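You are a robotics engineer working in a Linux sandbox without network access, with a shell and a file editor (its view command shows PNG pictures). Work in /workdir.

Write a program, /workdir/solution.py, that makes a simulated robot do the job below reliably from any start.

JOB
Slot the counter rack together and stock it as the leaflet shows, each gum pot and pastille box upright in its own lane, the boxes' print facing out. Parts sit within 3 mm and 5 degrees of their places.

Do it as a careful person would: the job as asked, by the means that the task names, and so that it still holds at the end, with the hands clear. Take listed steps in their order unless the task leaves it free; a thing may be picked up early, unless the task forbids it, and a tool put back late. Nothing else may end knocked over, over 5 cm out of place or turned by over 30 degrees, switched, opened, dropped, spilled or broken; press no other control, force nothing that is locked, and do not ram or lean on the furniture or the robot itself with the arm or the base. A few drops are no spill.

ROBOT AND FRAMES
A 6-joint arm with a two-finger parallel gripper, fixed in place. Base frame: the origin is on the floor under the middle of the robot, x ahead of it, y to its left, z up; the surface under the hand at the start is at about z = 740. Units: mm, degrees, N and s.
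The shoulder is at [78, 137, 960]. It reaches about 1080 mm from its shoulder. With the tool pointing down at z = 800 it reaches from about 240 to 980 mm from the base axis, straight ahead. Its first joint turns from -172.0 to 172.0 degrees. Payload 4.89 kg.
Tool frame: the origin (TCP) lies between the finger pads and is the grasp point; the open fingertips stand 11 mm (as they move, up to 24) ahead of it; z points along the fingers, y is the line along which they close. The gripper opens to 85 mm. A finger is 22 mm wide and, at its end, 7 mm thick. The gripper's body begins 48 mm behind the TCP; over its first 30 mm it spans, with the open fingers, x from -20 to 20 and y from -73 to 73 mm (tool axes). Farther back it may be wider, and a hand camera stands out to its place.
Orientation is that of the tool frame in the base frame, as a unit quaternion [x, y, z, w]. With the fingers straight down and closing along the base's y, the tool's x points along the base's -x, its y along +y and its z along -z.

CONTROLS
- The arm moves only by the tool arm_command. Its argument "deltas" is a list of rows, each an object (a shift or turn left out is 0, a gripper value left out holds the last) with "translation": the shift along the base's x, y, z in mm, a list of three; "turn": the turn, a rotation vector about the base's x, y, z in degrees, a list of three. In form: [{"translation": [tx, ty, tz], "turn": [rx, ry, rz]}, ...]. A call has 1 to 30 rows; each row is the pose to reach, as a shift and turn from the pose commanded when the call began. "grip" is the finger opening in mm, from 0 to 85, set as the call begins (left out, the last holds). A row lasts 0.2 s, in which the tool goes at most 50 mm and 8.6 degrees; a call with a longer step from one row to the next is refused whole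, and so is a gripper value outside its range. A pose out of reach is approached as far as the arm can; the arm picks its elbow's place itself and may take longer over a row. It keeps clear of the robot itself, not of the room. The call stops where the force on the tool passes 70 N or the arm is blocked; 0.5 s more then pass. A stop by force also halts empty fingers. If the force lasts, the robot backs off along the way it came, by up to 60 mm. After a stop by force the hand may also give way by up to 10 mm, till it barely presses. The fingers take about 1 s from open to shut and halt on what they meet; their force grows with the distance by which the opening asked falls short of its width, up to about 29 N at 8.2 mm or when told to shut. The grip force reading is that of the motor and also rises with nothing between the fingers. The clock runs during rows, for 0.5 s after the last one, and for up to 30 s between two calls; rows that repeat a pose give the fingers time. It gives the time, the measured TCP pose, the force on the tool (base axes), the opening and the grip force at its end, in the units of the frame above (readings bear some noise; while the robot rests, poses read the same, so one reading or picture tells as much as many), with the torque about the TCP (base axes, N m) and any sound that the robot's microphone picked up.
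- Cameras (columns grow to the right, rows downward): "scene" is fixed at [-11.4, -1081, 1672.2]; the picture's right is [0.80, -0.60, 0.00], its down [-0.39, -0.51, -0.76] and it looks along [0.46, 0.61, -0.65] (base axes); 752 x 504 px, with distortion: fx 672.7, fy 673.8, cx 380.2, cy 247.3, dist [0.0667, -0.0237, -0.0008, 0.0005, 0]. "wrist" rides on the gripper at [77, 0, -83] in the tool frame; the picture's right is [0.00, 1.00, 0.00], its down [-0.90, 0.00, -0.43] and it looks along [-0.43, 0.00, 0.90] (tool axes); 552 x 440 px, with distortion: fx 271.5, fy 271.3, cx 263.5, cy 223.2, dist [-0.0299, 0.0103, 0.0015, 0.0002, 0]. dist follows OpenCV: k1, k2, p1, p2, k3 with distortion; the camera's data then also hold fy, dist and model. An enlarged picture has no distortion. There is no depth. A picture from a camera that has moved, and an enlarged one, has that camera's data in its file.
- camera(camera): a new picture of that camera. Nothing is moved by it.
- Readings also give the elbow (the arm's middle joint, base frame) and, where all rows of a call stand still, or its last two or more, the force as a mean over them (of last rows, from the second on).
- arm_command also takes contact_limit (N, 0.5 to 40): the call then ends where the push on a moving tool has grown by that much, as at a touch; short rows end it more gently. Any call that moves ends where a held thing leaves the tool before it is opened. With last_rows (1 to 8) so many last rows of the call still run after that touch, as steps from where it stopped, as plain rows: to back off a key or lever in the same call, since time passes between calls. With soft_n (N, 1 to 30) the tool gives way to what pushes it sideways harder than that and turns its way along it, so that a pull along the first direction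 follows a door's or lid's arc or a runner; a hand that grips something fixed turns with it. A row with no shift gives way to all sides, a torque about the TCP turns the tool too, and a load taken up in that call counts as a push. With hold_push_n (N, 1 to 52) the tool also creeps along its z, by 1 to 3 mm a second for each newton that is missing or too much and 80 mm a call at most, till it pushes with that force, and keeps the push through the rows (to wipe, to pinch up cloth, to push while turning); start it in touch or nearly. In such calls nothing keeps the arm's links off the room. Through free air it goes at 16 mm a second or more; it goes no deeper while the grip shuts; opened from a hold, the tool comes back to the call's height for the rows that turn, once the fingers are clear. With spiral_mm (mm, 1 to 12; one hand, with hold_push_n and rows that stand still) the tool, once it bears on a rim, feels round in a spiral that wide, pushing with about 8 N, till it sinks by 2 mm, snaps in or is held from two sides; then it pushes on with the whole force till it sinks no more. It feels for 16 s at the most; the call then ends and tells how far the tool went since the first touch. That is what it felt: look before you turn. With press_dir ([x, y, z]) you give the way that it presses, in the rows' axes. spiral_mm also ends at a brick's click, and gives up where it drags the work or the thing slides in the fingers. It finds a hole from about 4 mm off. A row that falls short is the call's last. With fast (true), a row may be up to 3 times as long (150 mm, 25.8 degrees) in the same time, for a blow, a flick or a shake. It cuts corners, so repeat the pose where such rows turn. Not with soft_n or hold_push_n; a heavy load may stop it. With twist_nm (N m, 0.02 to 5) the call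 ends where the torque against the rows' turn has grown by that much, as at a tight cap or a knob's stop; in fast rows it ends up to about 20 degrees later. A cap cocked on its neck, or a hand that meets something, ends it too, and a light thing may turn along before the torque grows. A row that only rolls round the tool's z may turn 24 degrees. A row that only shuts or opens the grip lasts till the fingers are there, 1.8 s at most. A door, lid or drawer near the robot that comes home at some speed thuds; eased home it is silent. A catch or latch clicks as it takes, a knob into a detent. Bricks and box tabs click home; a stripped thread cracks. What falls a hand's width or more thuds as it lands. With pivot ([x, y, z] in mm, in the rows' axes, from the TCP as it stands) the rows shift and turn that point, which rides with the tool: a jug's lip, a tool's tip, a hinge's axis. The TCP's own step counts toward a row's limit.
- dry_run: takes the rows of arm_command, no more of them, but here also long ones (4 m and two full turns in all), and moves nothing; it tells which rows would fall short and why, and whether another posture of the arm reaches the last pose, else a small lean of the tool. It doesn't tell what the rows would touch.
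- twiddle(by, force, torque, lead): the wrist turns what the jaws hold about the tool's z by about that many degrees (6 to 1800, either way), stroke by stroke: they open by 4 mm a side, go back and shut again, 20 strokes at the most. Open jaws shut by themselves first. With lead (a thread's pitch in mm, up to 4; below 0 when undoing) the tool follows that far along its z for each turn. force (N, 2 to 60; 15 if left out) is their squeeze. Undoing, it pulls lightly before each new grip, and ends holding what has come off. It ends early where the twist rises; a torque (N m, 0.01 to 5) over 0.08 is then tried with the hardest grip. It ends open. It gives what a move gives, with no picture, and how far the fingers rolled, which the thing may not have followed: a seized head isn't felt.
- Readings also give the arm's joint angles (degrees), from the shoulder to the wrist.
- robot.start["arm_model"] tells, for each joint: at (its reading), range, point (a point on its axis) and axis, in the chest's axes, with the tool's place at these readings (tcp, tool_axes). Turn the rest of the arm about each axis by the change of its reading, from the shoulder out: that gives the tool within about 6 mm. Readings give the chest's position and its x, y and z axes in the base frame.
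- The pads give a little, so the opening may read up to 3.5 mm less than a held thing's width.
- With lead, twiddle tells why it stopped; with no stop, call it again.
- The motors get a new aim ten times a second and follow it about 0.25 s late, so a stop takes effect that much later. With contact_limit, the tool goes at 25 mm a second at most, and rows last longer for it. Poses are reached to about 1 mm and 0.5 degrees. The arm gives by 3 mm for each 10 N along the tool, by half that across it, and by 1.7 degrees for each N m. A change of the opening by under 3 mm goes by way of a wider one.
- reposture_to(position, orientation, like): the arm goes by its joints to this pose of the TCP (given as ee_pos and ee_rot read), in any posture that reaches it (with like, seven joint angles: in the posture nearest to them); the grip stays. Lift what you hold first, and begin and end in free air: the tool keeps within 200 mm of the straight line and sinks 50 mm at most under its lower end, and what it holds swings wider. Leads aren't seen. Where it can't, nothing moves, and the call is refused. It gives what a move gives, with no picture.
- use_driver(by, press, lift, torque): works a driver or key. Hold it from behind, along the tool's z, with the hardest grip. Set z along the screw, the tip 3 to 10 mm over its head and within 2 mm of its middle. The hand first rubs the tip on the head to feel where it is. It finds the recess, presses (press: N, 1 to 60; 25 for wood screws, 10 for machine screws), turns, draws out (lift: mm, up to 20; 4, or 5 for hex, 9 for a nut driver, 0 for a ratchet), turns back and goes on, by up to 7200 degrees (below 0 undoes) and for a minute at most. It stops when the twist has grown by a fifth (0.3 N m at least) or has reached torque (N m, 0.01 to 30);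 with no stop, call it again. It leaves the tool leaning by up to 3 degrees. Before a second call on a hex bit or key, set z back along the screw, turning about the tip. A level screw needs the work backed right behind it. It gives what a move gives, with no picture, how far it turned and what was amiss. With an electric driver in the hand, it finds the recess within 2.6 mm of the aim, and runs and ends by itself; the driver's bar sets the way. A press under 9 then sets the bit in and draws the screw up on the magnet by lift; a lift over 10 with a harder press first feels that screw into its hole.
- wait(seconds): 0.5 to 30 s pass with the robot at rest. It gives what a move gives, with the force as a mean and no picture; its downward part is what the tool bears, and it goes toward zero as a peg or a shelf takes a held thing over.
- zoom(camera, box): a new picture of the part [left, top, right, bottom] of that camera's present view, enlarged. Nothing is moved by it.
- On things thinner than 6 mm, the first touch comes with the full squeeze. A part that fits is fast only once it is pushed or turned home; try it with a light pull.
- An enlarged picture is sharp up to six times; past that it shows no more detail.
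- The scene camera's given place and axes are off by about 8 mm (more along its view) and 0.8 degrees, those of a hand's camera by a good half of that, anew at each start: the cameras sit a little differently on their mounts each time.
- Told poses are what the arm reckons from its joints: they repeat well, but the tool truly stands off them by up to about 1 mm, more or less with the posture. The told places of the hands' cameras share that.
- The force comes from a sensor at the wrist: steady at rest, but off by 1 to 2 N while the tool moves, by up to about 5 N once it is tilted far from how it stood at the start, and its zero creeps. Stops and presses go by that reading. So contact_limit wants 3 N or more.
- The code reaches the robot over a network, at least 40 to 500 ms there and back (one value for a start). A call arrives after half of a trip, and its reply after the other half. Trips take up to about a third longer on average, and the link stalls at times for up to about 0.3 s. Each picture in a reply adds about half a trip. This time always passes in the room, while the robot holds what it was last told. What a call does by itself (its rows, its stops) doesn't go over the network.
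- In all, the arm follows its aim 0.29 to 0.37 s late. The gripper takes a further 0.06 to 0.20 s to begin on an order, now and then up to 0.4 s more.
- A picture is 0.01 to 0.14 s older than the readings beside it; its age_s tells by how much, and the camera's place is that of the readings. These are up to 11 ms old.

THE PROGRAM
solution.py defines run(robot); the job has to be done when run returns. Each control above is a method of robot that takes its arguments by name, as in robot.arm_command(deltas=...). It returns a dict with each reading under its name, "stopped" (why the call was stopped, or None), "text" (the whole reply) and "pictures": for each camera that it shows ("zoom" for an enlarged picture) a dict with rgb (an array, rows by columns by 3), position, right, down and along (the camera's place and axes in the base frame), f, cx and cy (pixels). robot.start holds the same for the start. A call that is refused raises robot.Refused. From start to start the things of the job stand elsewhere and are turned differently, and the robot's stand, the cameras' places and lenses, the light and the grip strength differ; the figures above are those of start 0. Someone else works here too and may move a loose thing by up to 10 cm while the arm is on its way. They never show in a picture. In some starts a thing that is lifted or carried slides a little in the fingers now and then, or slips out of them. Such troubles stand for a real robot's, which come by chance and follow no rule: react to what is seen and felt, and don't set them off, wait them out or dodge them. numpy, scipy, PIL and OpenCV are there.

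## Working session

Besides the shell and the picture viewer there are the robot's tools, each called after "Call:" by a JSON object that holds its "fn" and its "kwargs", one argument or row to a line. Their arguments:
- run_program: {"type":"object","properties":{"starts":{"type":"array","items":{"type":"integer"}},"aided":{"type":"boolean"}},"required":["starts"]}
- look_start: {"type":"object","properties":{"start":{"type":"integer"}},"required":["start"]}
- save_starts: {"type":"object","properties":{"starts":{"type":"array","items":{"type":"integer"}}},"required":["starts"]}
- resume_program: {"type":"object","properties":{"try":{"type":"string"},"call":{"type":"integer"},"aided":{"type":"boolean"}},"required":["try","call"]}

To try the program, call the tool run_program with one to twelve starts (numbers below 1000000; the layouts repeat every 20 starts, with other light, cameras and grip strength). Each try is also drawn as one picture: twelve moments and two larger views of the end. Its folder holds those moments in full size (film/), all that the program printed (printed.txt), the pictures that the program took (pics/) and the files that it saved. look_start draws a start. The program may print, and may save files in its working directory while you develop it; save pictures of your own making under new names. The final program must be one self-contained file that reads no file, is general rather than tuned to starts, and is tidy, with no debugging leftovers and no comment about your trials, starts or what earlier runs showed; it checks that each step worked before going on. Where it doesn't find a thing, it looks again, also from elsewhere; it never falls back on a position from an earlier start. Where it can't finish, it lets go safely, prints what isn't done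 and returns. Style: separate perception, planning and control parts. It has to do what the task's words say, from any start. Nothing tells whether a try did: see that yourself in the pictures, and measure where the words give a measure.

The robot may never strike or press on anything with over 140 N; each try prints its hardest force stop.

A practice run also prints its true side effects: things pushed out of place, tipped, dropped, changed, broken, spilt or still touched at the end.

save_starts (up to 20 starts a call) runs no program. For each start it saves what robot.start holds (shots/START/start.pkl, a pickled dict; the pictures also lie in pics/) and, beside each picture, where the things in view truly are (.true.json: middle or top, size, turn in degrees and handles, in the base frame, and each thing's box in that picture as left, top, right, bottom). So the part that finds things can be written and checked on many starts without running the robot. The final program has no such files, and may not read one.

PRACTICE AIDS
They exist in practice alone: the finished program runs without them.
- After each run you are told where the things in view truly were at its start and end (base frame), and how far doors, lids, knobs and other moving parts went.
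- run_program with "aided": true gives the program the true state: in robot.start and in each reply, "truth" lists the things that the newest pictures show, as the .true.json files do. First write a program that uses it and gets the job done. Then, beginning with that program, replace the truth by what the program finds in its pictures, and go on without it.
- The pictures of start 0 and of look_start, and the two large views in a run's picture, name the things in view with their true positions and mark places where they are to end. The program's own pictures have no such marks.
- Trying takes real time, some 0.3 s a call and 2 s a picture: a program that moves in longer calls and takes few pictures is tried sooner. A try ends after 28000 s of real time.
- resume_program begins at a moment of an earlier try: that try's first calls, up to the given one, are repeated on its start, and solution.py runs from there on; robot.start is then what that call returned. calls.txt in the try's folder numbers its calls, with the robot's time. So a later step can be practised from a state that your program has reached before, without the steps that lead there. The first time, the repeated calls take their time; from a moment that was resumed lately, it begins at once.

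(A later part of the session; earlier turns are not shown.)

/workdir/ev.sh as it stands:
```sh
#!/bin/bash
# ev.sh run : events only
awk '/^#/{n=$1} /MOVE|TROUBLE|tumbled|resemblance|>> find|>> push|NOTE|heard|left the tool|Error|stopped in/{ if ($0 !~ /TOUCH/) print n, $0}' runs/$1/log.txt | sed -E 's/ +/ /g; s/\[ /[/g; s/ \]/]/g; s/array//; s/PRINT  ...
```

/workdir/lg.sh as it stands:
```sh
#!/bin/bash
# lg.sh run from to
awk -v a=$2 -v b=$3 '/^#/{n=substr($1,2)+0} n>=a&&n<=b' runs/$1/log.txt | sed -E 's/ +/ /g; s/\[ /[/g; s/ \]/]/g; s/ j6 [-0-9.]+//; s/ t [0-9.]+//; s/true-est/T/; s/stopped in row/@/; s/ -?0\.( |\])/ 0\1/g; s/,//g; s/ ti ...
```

Call:
{"fn": "run_program", "kwargs": {
  "starts": [101,102,104,107],
  "aided": true
}}

```text
start 101: the program ran to its end; ended at 780 s after 282 calls; force stops 0; side effects: none; picture: runs/030_start101/film.png
truly, at the start (base frame, mm): rack base middle [600.0, 236.0, 761.0], turned 31.0 degrees; side panel middle [496.0, 534.0, 795.0], turned 3.0 degrees; lane divider middle [500.0, 458.0, 778.0], turned 3.0 degrees; lane divider middle [498.0, 496.0, 778.0], turned 3.0 degrees; side panel middle [502.0, 420.0, 795.0], turned 3.0 degrees; price rail middle [711.0, 37.0, 762.0], turned 8.0 degrees; price rail middle [716.0, -1.0, 762.0], turned 8.0 degrees; header board middle [721.0, -39.0, 813.0], turned 8.0 degrees; gum pot middle [531.0, -262.0, 775.0], turned -45.0 degrees; gum pot middle [776.0, -268.0, 775.0], turned 61.0 degrees; gum pot middle [589.0, -154.0, 775.0], turned -115.0 degrees; pastille box middle [616.0, 575.0, 780.0], turned -154.0 degrees; pastille box middle [707.0, 502.0, 780.0], turned -73.0 degrees; pastille box middle [538.0, 654.0, 780.0], turned 90.0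 degrees; grooved stand middle [716.0, -1.0, 749.0], turned -82.0 degrees; leaflet middle [895.0, 302.0, 873.0], turned -93.0 degrees
truly, at the end (base frame, mm): rack base middle [599.0, 236.0, 761.0], turned 31.0 degrees; side panel middle [495.0, 532.0, 795.0], turned 4.0 degrees; lane divider middle [794.0, 166.0, 771.0], turned 3.0 degrees; lane divider middle [498.0, 494.0, 778.0], turned 4.0 degrees; side panel middle [503.0, 418.0, 795.0], turned 4.0 degrees; price rail middle [711.0, 37.0, 762.0], turned 8.0 degrees; price rail middle [716.0, -1.0, 762.0], turned 8.0 degrees; header board middle [721.0, -39.0, 813.0], turned 8.0 degrees; gum pot middle [531.0, -262.0, 775.0], turned -45.0 degrees; gum pot middle [776.0, -268.0, 775.0], turned 61.0 degrees; gum pot middle [589.0, -154.0, 775.0], turned -115.0 degrees; pastille box middle [616.0, 575.0, 780.0], turned -154.0 degrees; pastille box middle [707.0, 502.0, 780.0], turned -73.0 degrees; pastille box middle [538.0, 654.0, 780.0], turned 90.0 degrees; grooved stand middle [499.0, 475.0, 749.0], turned -86.0 degrees
#281 Stopped: the white divider was not found.
#282 Not done: white divider, white divider, teal side panel, teal side panel, yellow rail, yellow rail, teal header, purple box, red box, orange box, blue pot, green pot, pink pot

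start 102: the program ran to its end; ended at 491 s after 220 calls; force stops 0; side effects: none; picture: runs/030_start102/film.png
truly, at the start (base frame, mm): rack base middle [637.0, -206.0, 761.0], turned 20.0 degrees; side panel middle [584.0, 114.0, 795.0], turned 20.0 degrees; lane divider middle [610.0, 43.0, 778.0], turned 20.0 degrees; lane divider middle [597.0, 79.0, 778.0], turned 20.0 degrees; side panel middle [624.0, 7.0, 795.0], turned 20.0 degrees; price rail middle [562.0, -384.0, 762.0], turned -3.0 degrees; price rail middle [560.0, -422.0, 762.0], turned -3.0 degrees; header board middle [558.0, -460.0, 813.0], turned -3.0 degrees; gum pot middle [677.0, -765.0, 775.0], turned 30.0 degrees; gum pot middle [693.0, -653.0, 775.0], turned -104.0 degrees; gum pot middle [606.0, -525.0, 775.0], turned 8.0 degrees; pastille box middle [864.0, 34.0, 780.0], turned -51.0 degrees; pastille box middle [710.0, 235.0, 780.0], turned -172.0 degrees; pastille box middle [844.0, -212.0, 780.0], turned 87.0 degrees; grooved stand middle [604.0, 61.0, 749.0], turned -70.0 degrees
truly, at the end (base frame, mm): rack base middle [637.0, -205.0, 761.0], turned 20.0 degrees; side panel middle [728.0, -172.0, 795.0], turned 110.0 degrees; lane divider middle [606.0, -216.0, 778.0], turned 110.0 degrees; lane divider middle [667.0, -194.0, 778.0], turned 110.0 degrees; side panel middle [545.0, -239.0, 795.0], turned 110.0 degrees; price rail middle [636.0, -204.0, 797.0], turned 20.0 degrees; price rail middle [533.0, -382.0, 752.0], turned 167.0 degrees; header board middle [683.0, -473.0, 813.0], turned 111.0 degrees; gum pot middle [677.0, -765.0, 775.0], turned 30.0 degrees; gum pot middle [693.0, -653.0, 775.0], turned -104.0 degrees; pastille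 box middle [864.0, 34.0, 780.0], turned -51.0 degrees; pastille box middle [710.0, 235.0, 780.0], turned -172.0 degrees; pastille box middle [844.0, -212.0, 780.0], turned 87.0 degrees
#219 Stopped: the wood rail stand was not found.
#220 Not done: yellow rail, teal header, purple box, red box, orange box, blue pot, green pot, pink pot

start 104: the program ran to its end; ended at 858 s after 357 calls; force stops 0; side effects: none; picture: runs/030_start104/film.png
truly, at the start (base frame, mm): rack base middle [550.0, -237.0, 761.0], turned -11.0 degrees; side panel middle [641.0, 107.0, 795.0], turned 23.0 degrees; lane divider middle [671.0, 37.0, 778.0], turned 23.0 degrees; lane divider middle [656.0, 72.0, 778.0], turned 23.0 degrees; side panel middle [686.0, 2.0, 795.0], turned 23.0 degrees; price rail middle [824.0, -313.0, 762.0], turned 35.0 degrees; price rail middle [846.0, -344.0, 762.0], turned 35.0 degrees; header board middle [868.0, -375.0, 813.0], turned 35.0 degrees; gum pot middle [611.0, -395.0, 775.0], turned -137.0 degrees; gum pot middle [892.0, -530.0, 775.0], turned -85.0 degrees; gum pot middle [682.0, -571.0, 775.0], turned 123.0 degrees; pastille box middle [750.0, -172.0, 780.0], turned -147.0 degrees; pastille box middle [661.0, 182.0, 780.0], turned 179.0 degrees; pastille box middle [831.0, 131.0, 780.0], turned 142.0 degrees
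truly, at the end (base frame, mm): rack base middle [550.0, -236.0, 761.0], turned -11.0 degrees; side panel middle [646.0, -256.0, 795.0], turned 79.0 degrees; lane divider middle [519.0, -231.0, 779.0], turned 79.0 degrees; lane divider middle [582.0, -243.0, 779.0], turned 79.0 degrees; side panel middle [455.0, -217.0, 795.0], turned 79.0 degrees; price rail middle [551.0, -236.0, 797.0], turned -11.0 degrees; price rail middle [540.0, -289.0, 772.0], turned -11.0 degrees; header board middle [561.0, -185.0, 848.0], turned -11.0 degrees; gum pot middle [482.0, -252.0, 793.0], turned 12.0 degrees; gum pot middle [546.0, -265.0, 793.0], turned 34.0 degrees; gum pot middle [609.0, -277.0, 793.0], turned -129.0 degrees; pastille box middle [493.0, -197.0, 823.0], turned 169.0 degrees; pastille box middle [557.0, -210.0, 823.0], turned -11.0 degrees; pastille box middle [620.0, -223.0, 823.0], turned -11.0 degrees; grooved stand middle [846.0, -345.0, 749.0], turned -55.0 degrees
#357 The rack is built and stocked.

start 107: the program ran to its end; ended at 737 s after 359 calls; force stops 0; side effects: none; picture: runs/030_start107/film.png
truly, at the start (base frame, mm): rack base middle [505.0, -234.0, 761.0], turned -100.0 degrees; side panel middle [527.0, 99.0, 795.0], turned 13.0 degrees; lane divider middle [544.0, 25.0, 778.0], turned 13.0 degrees; lane divider middle [535.0, 62.0, 778.0], turned 13.0 degrees; side panel middle [552.0, -12.0, 795.0], turned 13.0 degrees; price rail middle [682.0, -428.0, 762.0], turned -12.0 degrees; price rail middle [674.0, -465.0, 762.0], turned -12.0 degrees; header board middle [666.0, -503.0, 813.0], turned -12.0 degrees; gum pot middle [496.0, -476.0, 775.0], turned 13.0 degrees; gum pot middle [677.0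, -219.0, 775.0], turned 177.0 degrees; gum pot middle [473.0, -619.0, 775.0], turned -172.0 degrees; pastille box middle [805.0, 85.0, 780.0], turned 157.0 degrees; pastille box middle [429.0, 155.0, 780.0], turned 168.0 degrees; pastille box middle [581.0, 206.0, 780.0], turned 121.0 degrees; grooved stand middle [539.0, 43.0, 749.0], turned -77.0 degrees
truly, at the end (base frame, mm): rack base middle [506.0, -235.0, 761.0], turned -100.0 degrees; side panel middle [488.0, -330.0, 795.0], turned -10.0 degrees; lane divider middle [511.0, -202.0, 779.0], turned -10.0 degrees; lane divider middle [500.0, -266.0, 779.0], turned -10.0 degrees; side panel middle [523.0, -139.0, 795.0], turned -10.0 degrees; price rail middle [507.0, -235.0, 797.0], turned -100.0 degrees; price rail middle [453.0, -226.0, 772.0], turned -100.0 degrees; header board middle [557.0, -243.0, 848.0], turned -100.0 degrees; gum pot middle [489.0, -166.0, 793.0], turned 79.0 degrees; gum pot middle [477.0, -229.0, 793.0], turned 177.0 degrees; gum pot middle [466.0, -294.0, 793.0], turned -133.0 degrees; pastille box middle [545.0, -176.0, 823.0], turned 80.0 degrees; pastille box middle [533.0, -239.0, 823.0], turned 80.0 degrees; pastille box middle [521.0, -304.0, 823.0], turned 80.0 degrees; grooved stand middle [539.0, 43.0, 749.0], turned -77.0 degrees; grooved stand middle [674.0, -466.0, 749.0], turned -102.0 degrees
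#359 The rack is built and stocked.
```

```bash
cd /workdir; ./ev.sh 030_start101 130 | head -30; echo; ./ev.sh 030_start102 130 | head -40
```

```text
 >> find brown base
#16 = MOVE white divider tilt 0>0 base lean 0>0 w5 [501 458 778.] [572 219 748.]
#31 = resemblance 0.68
#45 = resemblance 0.68
#66 TROUBLE sink the white divider did not go in
#71 = resemblance 0.6
#89 = resemblance 0.74
#104 TROUBLE sink the white divider did not go in
#109 >> find white divider
#119 = tumbled_fit (([866.5 , 263.39, 831.77]), 106, 'e0.44 c0.79')
#126 = tumbled_fit (([597.45, 133.83, 807.93]), 89, 'e0.15 c0.91')
#133 = tumbled_fit (([498.8 , 494.66, 758.34]), 2, 'e0.36 c0.79')
#143 = tumbled_fit (([858.4 , 345.05, 813.21]), 104, 'e0.46 c0.97')
#150 = tumbled_fit (([610.77, -369.72, 865.31]), 68, 'e0.39 c1.00')
#160 = tumbled_fit (([888.22, 111.69, 825.45]), 116, 'e0.60 c0.89')
#167 = tumbled_fit (([639.44, -91.27, 826.4]), 116, 'e0.35 c0.98')
#174 = tumbled_fit (([572.78, -234.18, 742.08]), 1, 'e0.16 c0.94')
#184 = tumbled_fit (([718.32, -427.67, 839.12]), 79, 'e0.61 c0.99')
#191 = tumbled_fit (([129.06, 541.44, 776.8]), 57, 'e0.04 c1.00')
#191 >> find white divider
#201 = tumbled_fit (([617.19, 179.44, 821.79]), 73, 'e0.20 c0.89')
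#208 = tumbled_fit (([498.9 , 485.81, 784.58]), 15, 'e0.24 c0.56')
#216 = tumbled_fit (([707.11, -448.61, 840.32]), 86, 'e0.75 c0.99')
#226 = tumbled_fit (([850.09, 336.96, 799.32]), 83, 'e0.39 c0.94')
#233 = tumbled_fit (([626.68, -354.32, 901.63]), 86, 'e0.44 c1.00')
#243 = tumbled_fit (([903.43, 156.96, 813.58]), 30, 'e0.79 c0.94')
#250 = tumbled_fit (([626.61, -118.57, 750.28]), 1, 'e0.22 c0.93')
#257 = tumbled_fit (([567.68, 48.33, 816.04]), 104, 'e0.16 c0.93')
#264 = tumbled_fit (([596.5 , -263.14, 848.29]), 114, 'e0.23 c0.96')
#274 = tumbled_fit (([847.45, 265.31, 818.18]), 109, 'e0.52 c0.84')

 >> find brown base
#16 = MOVE white divider tilt 0>0 base lean 0>0 w5 [610 42 778.] [606 -218 748.]
#31 = resemblance 0.79
#42 = MOVE white divider tilt 0>0 base lean 0>0 w5 [597 78 779.] [667 -195 748.]
#57 = resemblance 0.84
#68 = MOVE teal side panel tilt 0>0 base lean 0>0 w5 [623 7 795.] [545 -240 748.]
#83 = resemblance 0.86
#94 = MOVE teal side panel tilt 0>0 base lean 0>0 w5 [584 114 795.] [728 -172 748.]
#109 = resemblance 0.91
#120 = MOVE yellow rail tilt 0>0 base lean 0>0 w5 [562 -385 762.] [636 -203 783.]
#147 = MOVE yellow rail tilt 0>0 rail stand lean 30>30 w5 [560 -423 762.] [562 -385 748.]
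#163 = MOVE yellow rail tilt 0>0 base lean 0>0 w5 [562 -385 762.] [655 -256 758.]
#165 >> find wood rail stand
#192 = refresh NOTE moved
#192 TROUBLE take things were moved
#192 >> find wood rail stand
```

View /workdir/runs/030_start101/film.png

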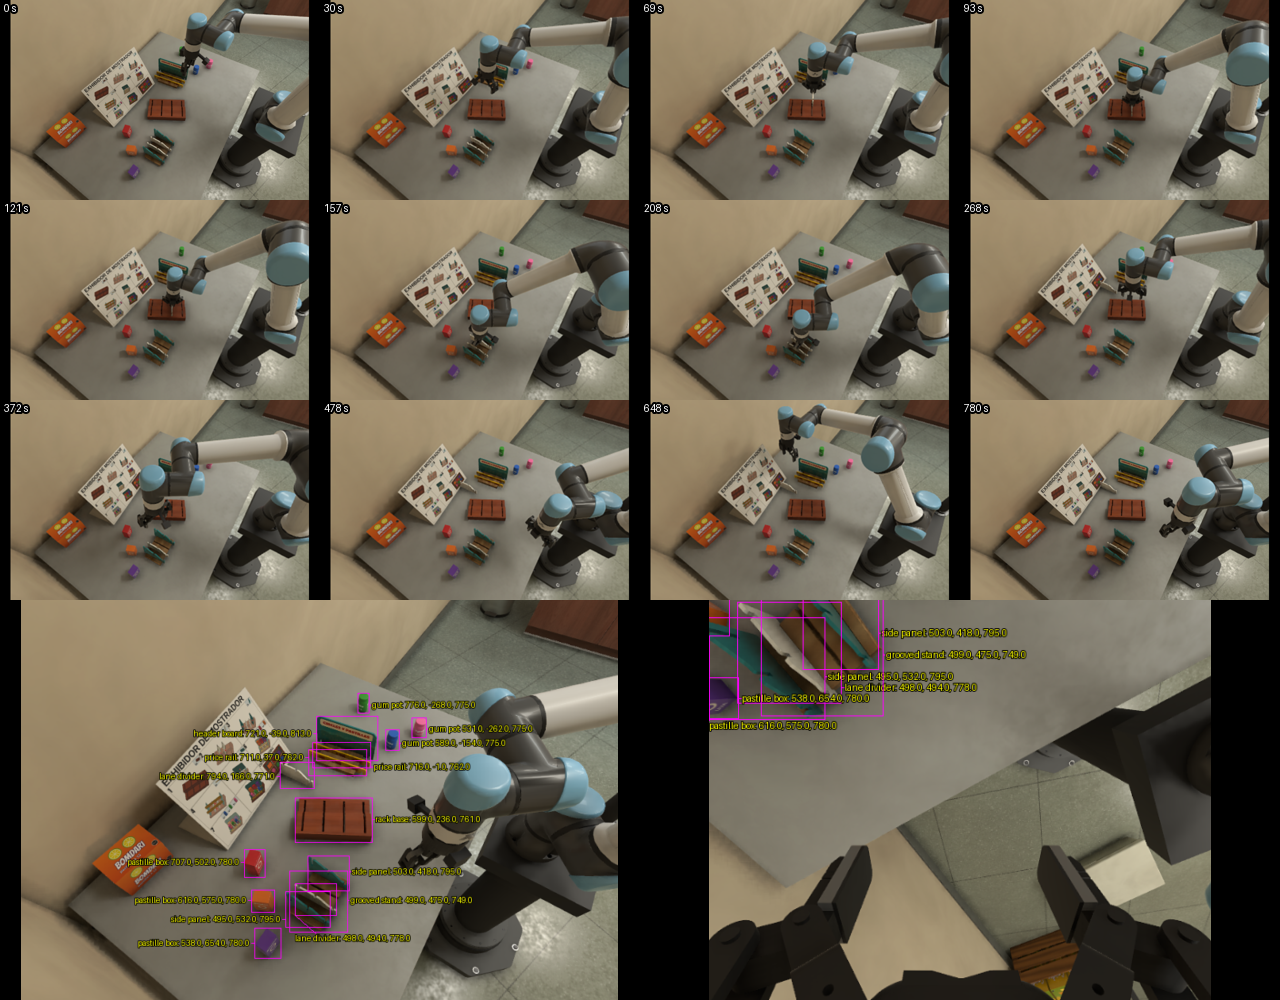

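```bash
cd /workdir && ./lg.sh 030_start101 16 47 140
```

```text
#16 zoom wrist [0 0 552 440]
 search27 wood rail stand [717. -2. 740.] e0.85 c0.76 T [-0.7 0.9 0.5] yaw 0.1
 search28 blue pot [590. -155. 740.] e0.77 c0.79 T [-0.5 0.7 -0.2] yaw -24.6
 search29 green pot [777. -269. 740.] e0.75 c0.82 T [-0.6 0.8 0] yaw -24.8
 search30 pink pot [531. -262. 740.] e0.63 c0.92 T [0.4 0.4 -0.1] yaw 43.1
 = MOVE white divider tilt 0>0 base lean 0>0 w5 [501. 458. 778.] [572. 219. 748.]
>> take white divider
#17 arm 15 {'grip': 9.5} [501.9 458.5 932.9] F [-1.0 0.2 -0.6] w 9.9 0.1 
#18 zoom wrist [0 0 552 440]
 fit31 refit wood panel stand [-0.62 0.15 -0.07 -0.03 -0.05 -0.14] e0.81 c0.79 T [0.1 -0.1 0.1] yaw -0.1
 fit32 refit wood panel stand [-0.57 0.16 -0.06 -0.03 -0.05 -0.14] e0.80 c0.79 T [0. -0.1 0.1] yaw -0.1
 fit33 follow purple box [-0.76 0.11 0 0. 0 -1.01] e0.90 c0.87 T [0.3 0.6 0] yaw 1.0
 = refresh False
#19 zoom wrist [184 92 387 300]
 fit34 refit wood panel stand [0.06 0.46 0.11 0.02 -0.04 0] e0.76 c0.84 T [-0.6 -0.4 -0.1] yaw -0.2
 fit35 refit wood panel stand [0.06 0.46 0.11 0.02 -0.04 0] e0.76 c0.84 T [-0.6 -0.4 -0.1] yaw -0.2
 fit36 refit white divider [0.02 -0.07 0.05 -0.14 0 0.01] e0.93 c1.00 T [-0.7 -0.4 -0.7] yaw -0.2
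#20 arm 4 [501.9 458.5 848.9] F [-0.5 0.0 -0.5] w 9.9 0.1 
#21 arm 9 {'cont': 5} [502.1 458.4 813.6] F [-1.4 -0.6 0.7] w 9.9 0.0 
#22 arm 5 [502.0 458.3 813.6] F [-1.4 -0.5 0.1] w 9.9 0.0 mean force: [-1.42 -0.51 0.34]
#23 arm 1 {'grip': 0.0} [502.0 458.3 813.6] F [-1.5 -0.5 0.6] w 5.3 22.8 mean force: [-1.44 -0.59 0.41]
#24 zoom wrist [107 5 432 368]
#25 arm 5 {'cont': 12} [501.8 458.3 827.9] F [-0.6 -0.3 -0.8] w 5.3 23.5 
#26 arm 5 [501.8 458.3 827.7] F [-0.3 0.1 -0.7] w 5.0 23.3 mean force: [-0.32 -0.12 -0.7]
>> put white divider
#27 arm 23 [571.8 220.4 968.1] F [-1.1 0.4 -0.3] w 5.0 22.8 
#28 zoom wrist [0 0 552 440]
 fit37 refit brown base [0.48 -0.32 -0.08 0.02 -0.02 0.01] e0.99 c0.99 T [-0.3 1. 0] yaw 0.4
 fit38 follow red box [0.51 -0.45 0 0. 0 -1.87] e0.97 c0.96 T [1.3 1.4 0] yaw 1.4
 = refresh False
>> insert white divider
#29 arm 20 {'cont': 6} [575.4 214.9 879.3] F [-1.2 0.6 -0.4] w 5.0 23.3 
>> look_close white divider
#30 zoom wrist [107 5 432 368]
#31 zoom scene [327 202 457 332]
 fit39 refit brown base [0.56 -0.01 -0.16 0 0.02 0.02] e0.90 c0.97 T [-0.6 0.7 0.1] yaw 0.4
 fit40 both_views brown base [-1.06 0.37 -0.06 0.04 0.02 0.01] e0.91 c0.99 T [0.5 0.4 0.1] yaw 0.4
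 = resemblance 0.68
 fit41 look_close white divider [1.16 0.41 0 -0. 0 -0.19] e0.77 c0.87 T [0.8 1. -7.1] yaw 0.5 tilt 3/0.2
#32 arm 12 [574.5 216.1 857.2] F [-0.8 -0.4 -0.3] w 5.0 22.3 mean force: [-0.87 -0.45 -0.26]
>> sink white divider
#33 arm 19 {'cont': 4} [574.7 216.2 828.1] F [-0.5 -0.1 -0.7] w 5.0 22.6 
#34 arm 9 [571.0 221.8 828.1] F [1.0 -2.5 -0.2] w 5.0 22.5 mean force: [1.0 -2.55 0.02]
>> sink white divider
#35 arm 16 {'cont': 4} [571.0 222.0 825.4] F [0.7 -2.5 0.6] w 5.0 22.6 @ 5: TOUCH
#36 arm 5 [571.0 222.3 825.0] F [-0.7 -2.1 6.2] w 5.0 22.7 mean force: [-0.74 -2.06 6.46]
#37 arm 5 [570.9 221.8 825.5] F [-0.1 -0.9 0.1] w 5.0 22.3 mean force: [0.28 -0.58 0.35]
#38 arm 14 {'cont': 4} [571.0 221.8 825.5] F [-0.4 -0.1 0.3] w 5.0 22.7 @ 3: TOUCH
#39 arm 8 [571.2 222.0 825.1] F [-1.2 1.3 9.3] w 5.0 22.5 mean force: [-3.01 0.6 10.63]
#40 arm 8 [570.4 221.7 825.2] F [2.2 -1.7 -0.1] w 5.0 23.1 mean force: [2.26 -1.63 -0.26]
#41 arm 14 {'cont': 4} [570.5 221.7 825.2] F [-0.2 0.0 0.2] w 5.0 22.7 @ 4: TOUCH
#42 arm 8 [570.4 222.0 824.4] F [-0.6 -0.4 12.8] w 5.0 23.0 mean force: [-0.55 -0.2 12.75]
#43 arm 9 [570.2 222.1 827.5] F [1.8 -2.0 -1.1] w 5.0 22.5 mean force: [1.63 -1.93 -1.07]
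>> look_close white divider
#44 zoom wrist [107 5 432 368]
#45 zoom scene [327 209 457 339]
 fit42 refit brown base [-0.44 0.27 0.23 0.04 -0.14 -0.14] e0.89 c1.01 T [-0.3 0.3 -0.2] yaw 0.6
 fit43 both_views brown base [-1. 0.23 -0.05 0.02 0.03 0.04] e0.90 c0.99 T [0.7 0 -0.1] yaw 0.5
 = resemblance 0.68
 fit44 look_close white divider [0.15 0.04 0 0. 0 -0.1] e0.83 c0.80 T [0.8 0.7 -6.5] yaw 0.7 tilt 4/0.2
#46 arm 16 {'cont': 4} [570.3 221.9 824.8] F [-0.9 -1.4 0.7] w 5.0 23.1 @ 5: TOUCH
#47 arm 8 [570.3 222.1 824.1] F [-2.0 0.5 14.0] w 5.0 23.0 mean force: [-2.03 0.51 13.96]
```

```bash
cd /workdir && grep -n "def resemblance" -A22 src/c_see.py; cat show.py; python3 show.py 3 500 030_start101:p24 p30 p31
```

```text
259:def resemblance(before, after, thing):
260-    """How well the edges on a held thing agree between two hand camera views; it is low once the thing has slid."""
261-    inside = cv2.dilate(after.paint(after.blank(), triangles_of([thing]), 1), np.ones((13, 1)))
262-    inside = cv2.erode(inside, np.ones((1, 9))) > cv2.dilate(after.paint(after.blank(), after.hand, 1), np.ones((9, 9)))
263-    slopes = [cv2.Sobel(cv2.GaussianBlur(np.log(v.rgb + 0.2), (5, 0), 1, sigmaY=2.5), -1, 0, 1)[inside] for v in (before, after)]
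264-    return np.corrcoef([np.tanh(np.linalg.norm(s, axis=1) / 0.3) for s in slopes])[0, 1] if inside.sum() > 100 else 0.0
265-
266-
267-def colour_cover(view, members, pose, others):
268-    """The visible surface that has the right colour, and all the visible surface."""
269-    placed = [apply(pose @ at, thing.shape.triangles) for thing, at in members]
270-    hiding = np.concatenate([triangles_of(others)] + placed)
271-    random, right, shown = np.random.default_rng(0), 0.0, 1e-6
272-    for (thing, _), triangles in zip(members, placed):
273-        normals = np.cross(triangles[:, 1] - triangles[:, 0], triangles[:, 2] - triangles[:, 0])
274-        areas = np.abs((normals * unit(triangles[:, 0] - view.eye)).sum(1))
275-        chosen = triangles[random.choice(len(areas), 400, p=areas / areas.sum())]
276-        points = (chosen * random.dirichlet([1, 1, 1], 400)[:, :, None]).sum(1)
277-        columns, rows = np.int32(view.project(points[view.shows(points, hiding)]) + 0.5).T
278-        weight = areas.sum() * (0.1 if thing.colour == "white" else 1)
279-        right += weight * np.minimum(2 * view.mask(thing.colour)[rows, columns], 1).sum()
280-        shown += weight * np.clip((view.rgb[rows, columns].max(1) - 0.12) / 0.1, 0.2, 1).sum()
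281-    return right, shown
# show.py cols size run:pN run:fK ...
from dv import *
import sys
ims=[];R={}
for a in sys.argv[3:]:
    if ':' in a: name,a=a.split(':')
    r=R.setdefault(name,Run(name)); ims.append(r.raw(int(a[1:])) if a[0]=='p' else r.show(int(a[1:])))
mont(ims,'/workdir/pics/m.png',int(sys.argv[1]),int(sys.argv[2]))
```

View /workdir/pics/m.png

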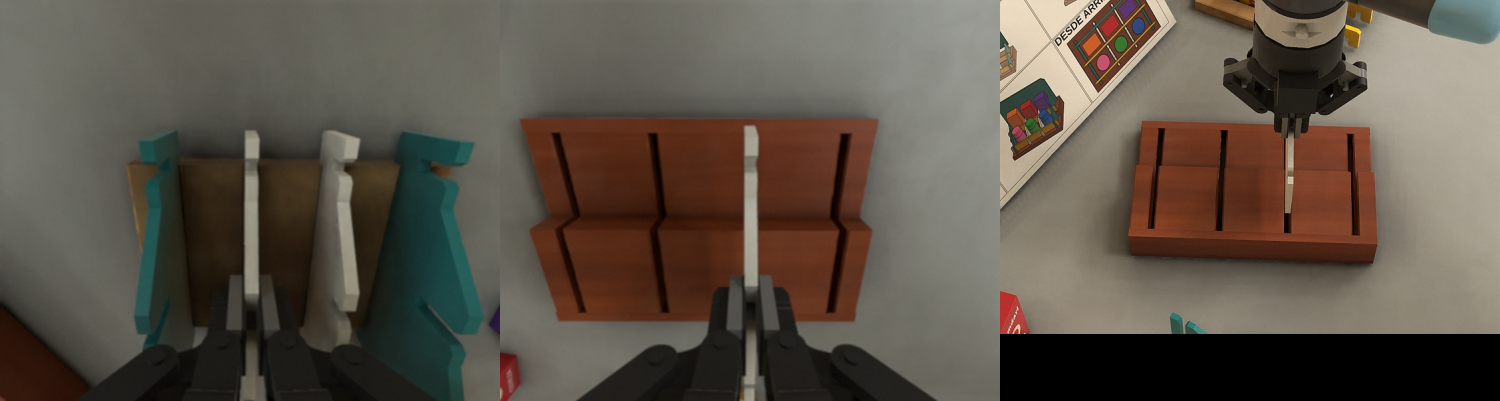

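```bash
cd /workdir && sed -n 1,258p src/c_see.py
```

```text
# ================================================================ perception

HUES = {"brown": (13, 7.5), "orange": (23, 5.3), "wood": (31.5, 6), "yellow": (44.5, 9), "green": (116, 25),
        "teal": (177, 26), "glossy teal": (135, 62), "blue": (221, 14), "purple": (267, 20), "pink": (332, 14),
        "red": (358, 9)}


def likeness(rgb, colour):
    """How well white-balanced pixels (the table is 1, 1, 1) match a colour, from 0 to 1."""
    hue, saturation, value = cv2.split(cv2.cvtColor(np.float32(rgb), cv2.COLOR_RGB2HSV))
    if colour == "white":
        return np.clip((0.32 - saturation) / 0.12, 0, 1) * np.clip((value - 0.6) / 0.5, 0, 1)
    middle, width = HUES[colour]
    palest = 0.15 if colour == "wood" else 0.25
    return (np.exp(-np.square(np.square(wrap(hue - middle) / width))) * np.clip((saturation - palest) / 0.15, 0, 1)
            * np.clip((value - 0.12) / 0.1, 0, 1))


def camera_pose(picture):
    pose = shift(*picture["position"])
    pose[:3, :3] = Rotation.from_matrix(np.c_[picture["right"], picture["down"], picture["along"]]).as_matrix()
    return pose


def table_colour(picture):
    pixels = picture["rgb"].reshape(-1, 3).astype(np.float32)
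    pixels = pixels[(pixels.max(1) > 70) & (pixels.max(1) < 250)]
    saturation = 1 - pixels.min(1) / pixels.max(1)
    return np.median(pixels[saturation < max(0.25, np.percentile(saturation, 40))], axis=0)


class View:
    """A white-balanced picture without distortion, and the camera that took it."""

    def __init__(self, picture, white, correction, hand=()):
        self.f, self.middle = picture["f"], np.array([picture["cx"], picture["cy"]])
        rgb = np.ascontiguousarray(picture["rgb"])
        if "dist" in picture:
            lens = np.array([[self.f, 0, picture["cx"]], [0, self.f, picture["cy"]], [0, 0, 1]])
            rgb = cv2.undistort(rgb, lens, np.array(picture["dist"], float))
        self.rgb = np.float32(rgb / white)
        self.size = np.array(rgb.shape[1::-1])
        self.told = camera_pose(picture)
        self.pose = self.told @ correction
        self.hand = np.reshape(hand, (-1, 3, 3))
        self.masks = {}

    @property
    def eye(self):
        return self.pose[:3, 3]

    def mask(self, colour):
        if colour not in self.masks:
            self.masks[colour] = likeness(cv2.GaussianBlur(self.rgb, (0, 0), 0.8), colour)
        return self.masks[colour]

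    def project(self, points):
        local = apply(inverse(self.pose), points)
        return local[..., :2] / np.maximum(local[..., 2:], 1.0) * self.f + self.middle

    def colours(self, points):
        columns, rows = np.int32(self.project(points) + 0.5).T
        return self.rgb[rows, columns]

    def on_level(self, pixel, z):
        ray = self.pose[:3, :3] @ np.r_[(pixel - self.middle) / self.f, 1]
        return self.eye + ray * (z - self.eye[2]) / min(ray[2], -1e-3)

    def scale(self, point):
        """Pixels per mm at a point."""
        return self.f / max(apply(inverse(self.pose), point)[2], 30.0)

    def frames(self, points):
        """Which points lie in the picture."""
        pixels = self.project(points)
        return np.all((pixels > 4) & (pixels < self.size - 5), axis=1)

    def shows(self, points, triangles=()):
        """Which points lie in the picture and are hidden neither by the triangles nor by the hand."""
        shown = self.frames(points)
        corners = np.concatenate([np.reshape(triangles, (-1, 3, 3)), self.hand]) - self.eye
        corners = corners[np.abs(np.linalg.det(corners)) > 1.0]
        if len(corners) and shown.any():
            weights = np.linalg.inv(corners.transpose(0, 2, 1)) @ (points[shown] - self.eye).T
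            shown[shown] = ~((weights.min(1) >= 0) & (weights.sum(1) > 1.006)).any(0)
        return shown

    def paint(self, canvas, triangles, value, corner=(0, 0)):
        for triangle in np.int32(np.clip(self.project(triangles) - corner, -4000, 4000) * 8):
            cv2.fillConvexPoly(canvas, triangle, value, shift=3)
        return canvas

    def depths(self, triangles):
        """For each pixel, roughly how far ahead the nearest of the triangles lies."""
        points = scatter(triangles, 200000)[0]
        points = points[self.frames(points)]
        depths = np.full(self.size[::-1], 1e4, np.float32)
        np.minimum.at(depths, tuple(np.int32(self.project(points) + 0.5).T[::-1]), (points - self.eye) @ self.pose[:3, 2])
        return np.where(self.paint(self.blank(), triangles, 1), cv2.morphologyEx(depths, cv2.MORPH_OPEN, np.ones((11, 11))), 1e4)

    def blank(self):
        return np.zeros(self.size[::-1], np.uint8)


def triangles_of(things):
    return np.concatenate([np.empty((0, 3, 3))] + [apply(t.pose, t.shape.triangles) for t in things])


class Edges:
    """The edges of a thing that a view should show, and the search for them across their direction."""

    STEP = 0.5

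    def __init__(self, view, members, pose, others):
        self.view = view
        hiding = np.concatenate([triangles_of(others)] + [apply(pose @ at, t.shape.triangles) for t, at in members])
        eye, up = apply(inverse(pose), view.eye), pose[2, :3]
        rows, colours, expected = [], [], []
        for thing, at in members:
            shape = thing.shape
            points = apply(at, shape.points)
            tangents, first, second = (v @ at[:3, :3].T for v in (shape.tangents, shape.first, shape.second))
            sight = unit(eye - points)
            facing = np.array([(first * sight).sum(1), (second * sight).sum(1)])
            crease = facing.min(0) > 0
            swap = np.where(crease, second @ up > first @ up, facing[1] > facing[0])[:, None]
            face, beyond = np.where(swap, second, first), np.where(swap, first, second)
            usable = ((face * sight).sum(1) > 0.1) & (~crease | ((face - beyond) @ up > 0.4))
            expected += list(np.where((thing.colour == "white") & (face @ up < 0.5), 0.2, 1.0)[usable])
            outward = beyond - (face * beyond).sum(1, keepdims=True) * face
            rows.append(np.stack([points, tangents, unit(outward)], 1)[usable])
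            colours += [thing.colour] * usable.sum()
        rows = np.concatenate(rows)
        shown = view.shows(apply(pose, rows[:, 0]), hiding)
        self.points, self.tangents, self.outward = rows[shown].transpose(1, 0, 2)
        self.colours, self.expected = np.array(colours)[shown], np.array(expected)[shown]
        rounding = 0.6 if members[0][0].kind in ("box", "pot") else 0.35
        self.grain = max(1.0, rounding * view.scale(apply(pose, members[0][0].shape.middle)))

    def scan(self, pose, frame, reach):
        """Edge strength by offset in pixels, and how each offset changes as the thing moves in a frame."""
        view, points = self.view, apply(pose, self.points)
        pixels = view.project(points)
        along = unit(view.project(apply(pose, self.points + 0.1 * self.tangents)) - pixels)
        across = along[:, ::-1] * [1, -1]
        across *= np.sign(((view.project(apply(pose, self.points + 0.1 * self.outward)) - pixels) * across)
                          .sum(1, keepdims=True))
        offsets = np.arange(-int(reach) - 4, int(reach) + 4.1, self.STEP)
        spots = np.float32(pixels[:, None] + offsets[:, None] * across[:, None])
        lines = np.mean([cv2.remap(view.rgb, spots + np.float32(k * along[:, None]), None, cv2.INTER_LINEAR,
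                                   borderMode=cv2.BORDER_REPLICATE) for k in (-1.5, -0.5, 0.5, 1.5)], axis=0)
        smooth = gaussian_filter1d(lines, 1.6, axis=1)
        change = gaussian_filter1d(lines, 1.6, axis=1, order=1) / self.STEP
        alike = np.zeros(lines.shape[:2])
        for colour in set(self.colours):
            alike[self.colours == colour] = likeness(smooth[self.colours == colour], colour)
        darker = change.sum(2) < 0
        gate = np.minimum(2 * np.roll(alike, 4, 1), 1) * np.where(darker, 1, np.clip(2 - 2.5 * np.roll(alike, -4, 1), 0, 1))
        gate[:, :4] = gate[:, -4:] = 0

        local = apply(inverse(view.pose), points)
        pull = np.c_[across, -(across * local[:, :2]).sum(1) / local[:, 2]] * (view.f / local[:, 2:])
        pull = pull @ view.pose[:3, :3].T @ frame[:3, :3]
        slopes = np.c_[pull, np.radians(np.cross(apply(inverse(frame), points), pull))]
        return offsets, np.linalg.norm(change, axis=2), gate, slopes

    def support(self, pose, frame, moves, cell):
        """How much edge each of many small moves would lay the points on; the moves lie a cell apart."""
        slopes = self.scan(pose, frame, 1)[3]
        wanted = np.float32(moves) @ np.float32(slopes.T)
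        offsets, contrast, gate, _ = self.scan(pose, frame, min(np.abs(wanted).max() + 2, 80))
        blur = max((np.abs(slopes) * cell).max() * 0.6, 0.3) / self.STEP
        strength = gaussian_filter1d(np.tanh(contrast / 0.08) * gate, blur, axis=1)
        strength[:, [0, -1]] = 0
        index = np.clip(wanted / self.STEP + len(offsets) / 2, 0, len(offsets) - 1).astype(np.int16)
        return strength[np.arange(len(slopes)), index].sum(1)

    def nearest(self, pose, frame, reach):
        """For each edge point the offset of the likeliest edge, whether there is one, and the slopes."""
        offsets, contrast, gate, slopes = self.scan(pose, frame, reach)
        before, after = np.roll(contrast, 1, 1), np.roll(contrast, -1, 1)
        merit = ((contrast >= before) & (contrast > after) & (contrast * gate > 0.012) & (np.abs(offsets) <= reach)) \
            * np.sqrt(contrast) * gate * np.exp(-np.square(offsets / reach))
        at = np.arange(len(merit)), merit.argmax(1)
        bend = np.minimum(before[at] - 2 * contrast[at] + after[at], -1e-6)
        exact = offsets[at[1]] + self.STEP * np.clip((before[at] - after[at]) / bend / 2, -1, 1)
        return exact, (merit[at] > 0) * np.tanh(contrast[at] / 0.04), slopes


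@dataclass
class Fit:
    pose: np.ndarray
    edges: float = 0.0
    cover: float = 0.0

    @property
    def score(self):
        return self.edges * self.cover

    @property
    def good(self):
        return self.edges > 0.45 and self.cover > 0.35


def fit(views, thing, pose, spread, others=(), frame=None):
    """Fits a thing's edges to some views. The spread is the doubt in shift and turn, in the frame's axes."""
    members, spread = thing.members(), np.array(spread, float)
    frame = pose if frame is None else frame

    def moved(six):
        return frame @ nudge(six) @ inverse(frame) @ pose, frame @ shift(*six[:3])

    move = np.zeros(6)
    for share in (2.0, 0.6):
        outlines = [e for e in (Edges(view, members, moved(move)[0], others) for view in views) if len(e.points) >= 12]
        if not outlines:
            return Fit(pose)
        leverage = np.abs(np.concatenate([e.scan(*moved(move), 1)[3] for e in outlines])).max(0) * spread * share
        counts = np.clip(np.ceil(leverage / 1.2), 1, 10) * (np.argsort(np.argsort(-leverage)) < 3)
        cell = spread * share / np.maximum(counts, 1) * (counts > 0)
        moves = np.stack(np.meshgrid(*[np.arange(-n, n + 1) for n in counts]), -1).reshape(-1, 6) * cell
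        support = sum(e.support(*moved(move), moves, cell) for e in outlines)
        move += moves[np.argmax(support * (1 - 0.004 * np.square(moves / spread / share).sum(1)))]
    for reach in (4, 3, 2.5, 2, 2, 2):
        stiffness, pull, matched = np.diag(spread ** -2), -move / spread ** 2, []
        for edges in outlines:
            offsets, found, slopes = edges.nearest(*moved(move), reach * edges.grain)
            weights = found / (1 + np.square(3 * offsets / reach / edges.grain)) / (0.7 * edges.grain) ** 2
            stiffness += slopes.T * weights @ slopes
            pull += slopes.T @ (weights * offsets)
            matched.append((found > 0) & (np.abs(offsets) < 1.3 * edges.grain))
        move += np.linalg.solve(stiffness, pull)
    matched, expected = np.concatenate(matched), np.concatenate([e.expected for e in outlines])
    pose = moved(move)[0]
    right, shown = np.sum([colour_cover(view, members, pose, others) for view in views], axis=0)
    return Fit(pose, matched.sum() / np.maximum(matched, expected).sum(), right / shown)


def refit(views, thing, narrow, wide, others, frame=None, margin=0.08):
    """Fits a thing close to where it was, unless a wider search explains the views clearly better."""
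    close = fit(views, thing, thing.pose, narrow, others, frame)
    if close.edges > 1 - 2 * margin:
        return close
    far = fit(views, thing, thing.pose, wide, others, frame)
    return far if far.edges > close.edges + margin else close


def seat_of(views, part, others):
    """The pose of a part that was put in the rack, or None where it is not there. A plate can only stand too high."""
    if part.kind in STOCK:
        found = fit(views, part, part.pose, (2.5, 2.5, 0.05, 0.05, 0.05, 3), others)
        return found.pose if found.edges > 0.4 and found.cover > 0.4 else None
    found = refit(views, part, (0.3, 0.3, 0.1, 0.05, 0.05, 0.1), (0.05, 0.7, 3, 0.05, 1, 0.1), others)
    if found.edges < 0.3 or found.cover < 0.12:
        return None
    return found.pose if (found.pose - part.pose)[2, 3] > 2.2 else part.pose
```

```bash
cd /workdir; ./lg.sh 030_start102 147 166 150; python3 show.py 3 500 030_start102:p149 p150 p165
```

```text
#147 zoom scene [300 165 430 295]
 fit102 refit brown base [-0.07 -0.34 -0.03 0.24 0.12 0.26] e0.76 c0.94 T [0.7 0.9 -1.] yaw -0.3
 fit103 refit brown base [-0.07 -0.36 -0.02 0.24 0.12 0.27] e0.76 c0.94 T [0.7 1. -1.] yaw -0.3
 fit104 both_views brown base [-0.89 -0.82 0 0. 0 -0.02] e0.78 c0.86 T [1.6 1.8 -1.] yaw -0.3
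 fit105 refit yellow rail [0.09 -0.79 -0.08 -0.03 -0.01 -0.23] e0.97 c0.86 T [0. 0.2 -0.4] yaw -0.1
 = MOVE yellow rail tilt 0>0 rail stand lean 30>30 w5 [560. -423. 762.] [562. -385. 748.]
>> take yellow rail
#148 arm 24 {'grip': 9.5} [678.3 -430.3 933.7] F [-1.9 0.9 0.0] w 9.9 0.0 
#149 zoom wrist [0 0 552 440]
 fit106 refit wood rail stand [0.23 -0.26 -0.19 -0.16 -0.06 0.07] e0.89 c0.67 T [-0.2 0 0.1] yaw -0.5
 fit107 follow blue pot [-0.16 -0.49 0 0. 0 -2.85] e0.66 c0.82 T [1.2 1. -0.2] yaw 10.2
 = refresh False
#150 zoom wrist [175 59 350 336]
 fit108 refit wood rail stand [0.13 -0.44 -0.13 -0.16 -0.07 0.08] e0.86 c0.68 T [-0.1 0.2 0] yaw -0.5
 fit109 refit yellow rail [0.48 0.15 0.01 0.11 -0.01 -0.03] e1.00 c0.99 T [0.6 -0.1 0] yaw -0.5
#151 arm 5 [679.2 -429.8 810.9] F [-2.1 1.3 0.5] w 9.9 0.1 
#152 arm 9 {'cont': 5} [679.3 -430.3 775.7] F [-2.0 1.0 0.7] w 9.9 0.1 
#153 arm 5 [679.3 -430.3 776.0] F [-1.8 0.7 0.2] w 9.9 0.0 mean force: [-1.75 0.74 0.28]
#154 arm 1 {'grip': 0.0} [679.3 -430.3 776.0] F [-1.9 0.6 0.3] w 4.8 27.2 mean force: [-1.86 0.75 0.23]
#155 zoom wrist [78 0 437 383]
#156 arm 5 {'cont': 12} [679.4 -430.5 790.3] F [-1.5 1.0 -0.6] w 4.8 27.9 
#157 arm 5 [679.4 -430.4 790.1] F [-1.9 0.8 -0.7] w 4.8 27.8 mean force: [-1.85 0.97 -0.55]
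>> put yellow rail
>> lay_in yellow rail
#158 arm 30 [457.6 -381.2 788.9] F [0.5 -1.3 -0.3] w 5.3 27.4 
#159 arm 3 [442.6 -378.0 788.9] F [1.5 -0.7 -0.9] w 5.3 27.6 
#160 arm 5 {'cont': 4} [442.1 -378.2 777.6] F [0.6 -1.0 -0.4] w 5.3 27.5 
#161 arm 4 {'cont': 4} [443.6 -378.5 776.7] F [0.7 -0.6 -0.5] w 5.3 27.7 
#162 arm 1 {'grip': 9.5} [443.6 -378.5 776.6] F [1.5 -0.5 -0.5] w 9.9 0.1 mean force: [1.15 -0.36 -0.36]
#163 arm 5 [443.6 -378.3 821.1] F [1.5 -0.2 -0.7] w 9.9 0.1 
 = MOVE yellow rail tilt 0>0 base lean 0>0 w5 [562. -385. 762.] [655. -256. 758.]
>> take yellow rail
#164 arm 11 {'grip': 9.5} [562.4 -385.3 932.9] F [0.0 -0.1 -0.3] w 9.9 0.1 
#165 zoom wrist [0 0 552 440]
 fit110 refit brown base [0. -0.9 0.04 0.13 0.17 -0.15] e0.80 c0.88 T [1. 1.7 -1.] yaw -0.2
 fit111 refit brown base [0. -0.91 0.05 0.13 0.17 -0.16] e0.80 c0.88 T [1. 1.7 -1.] yaw -0.2
 fit112 refit wood rail stand [0.55 0.63 0.01 0 -0. -0.4] e0.10 c0.23 T [83.4 -56.9 0] yaw 24.9
 fit113 refit wood rail stand [-6.12 1.33 0.01 0 -0. -1.28] e0.12 c0.21 T [90.9 -55.7 0] yaw 25.8
 fit114 follow green pot [0.61 -1.09 0 0. 0 -10.85] e0.68 c0.84 T [-0.5 2. -0.2] yaw -3.2
>> find wood rail stand
#166 arm 10 {'grip': 85.0} [572.5 -439.0 1030.1] F [-0.1 0.4 -0.2] w 85.1 0.1 
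```

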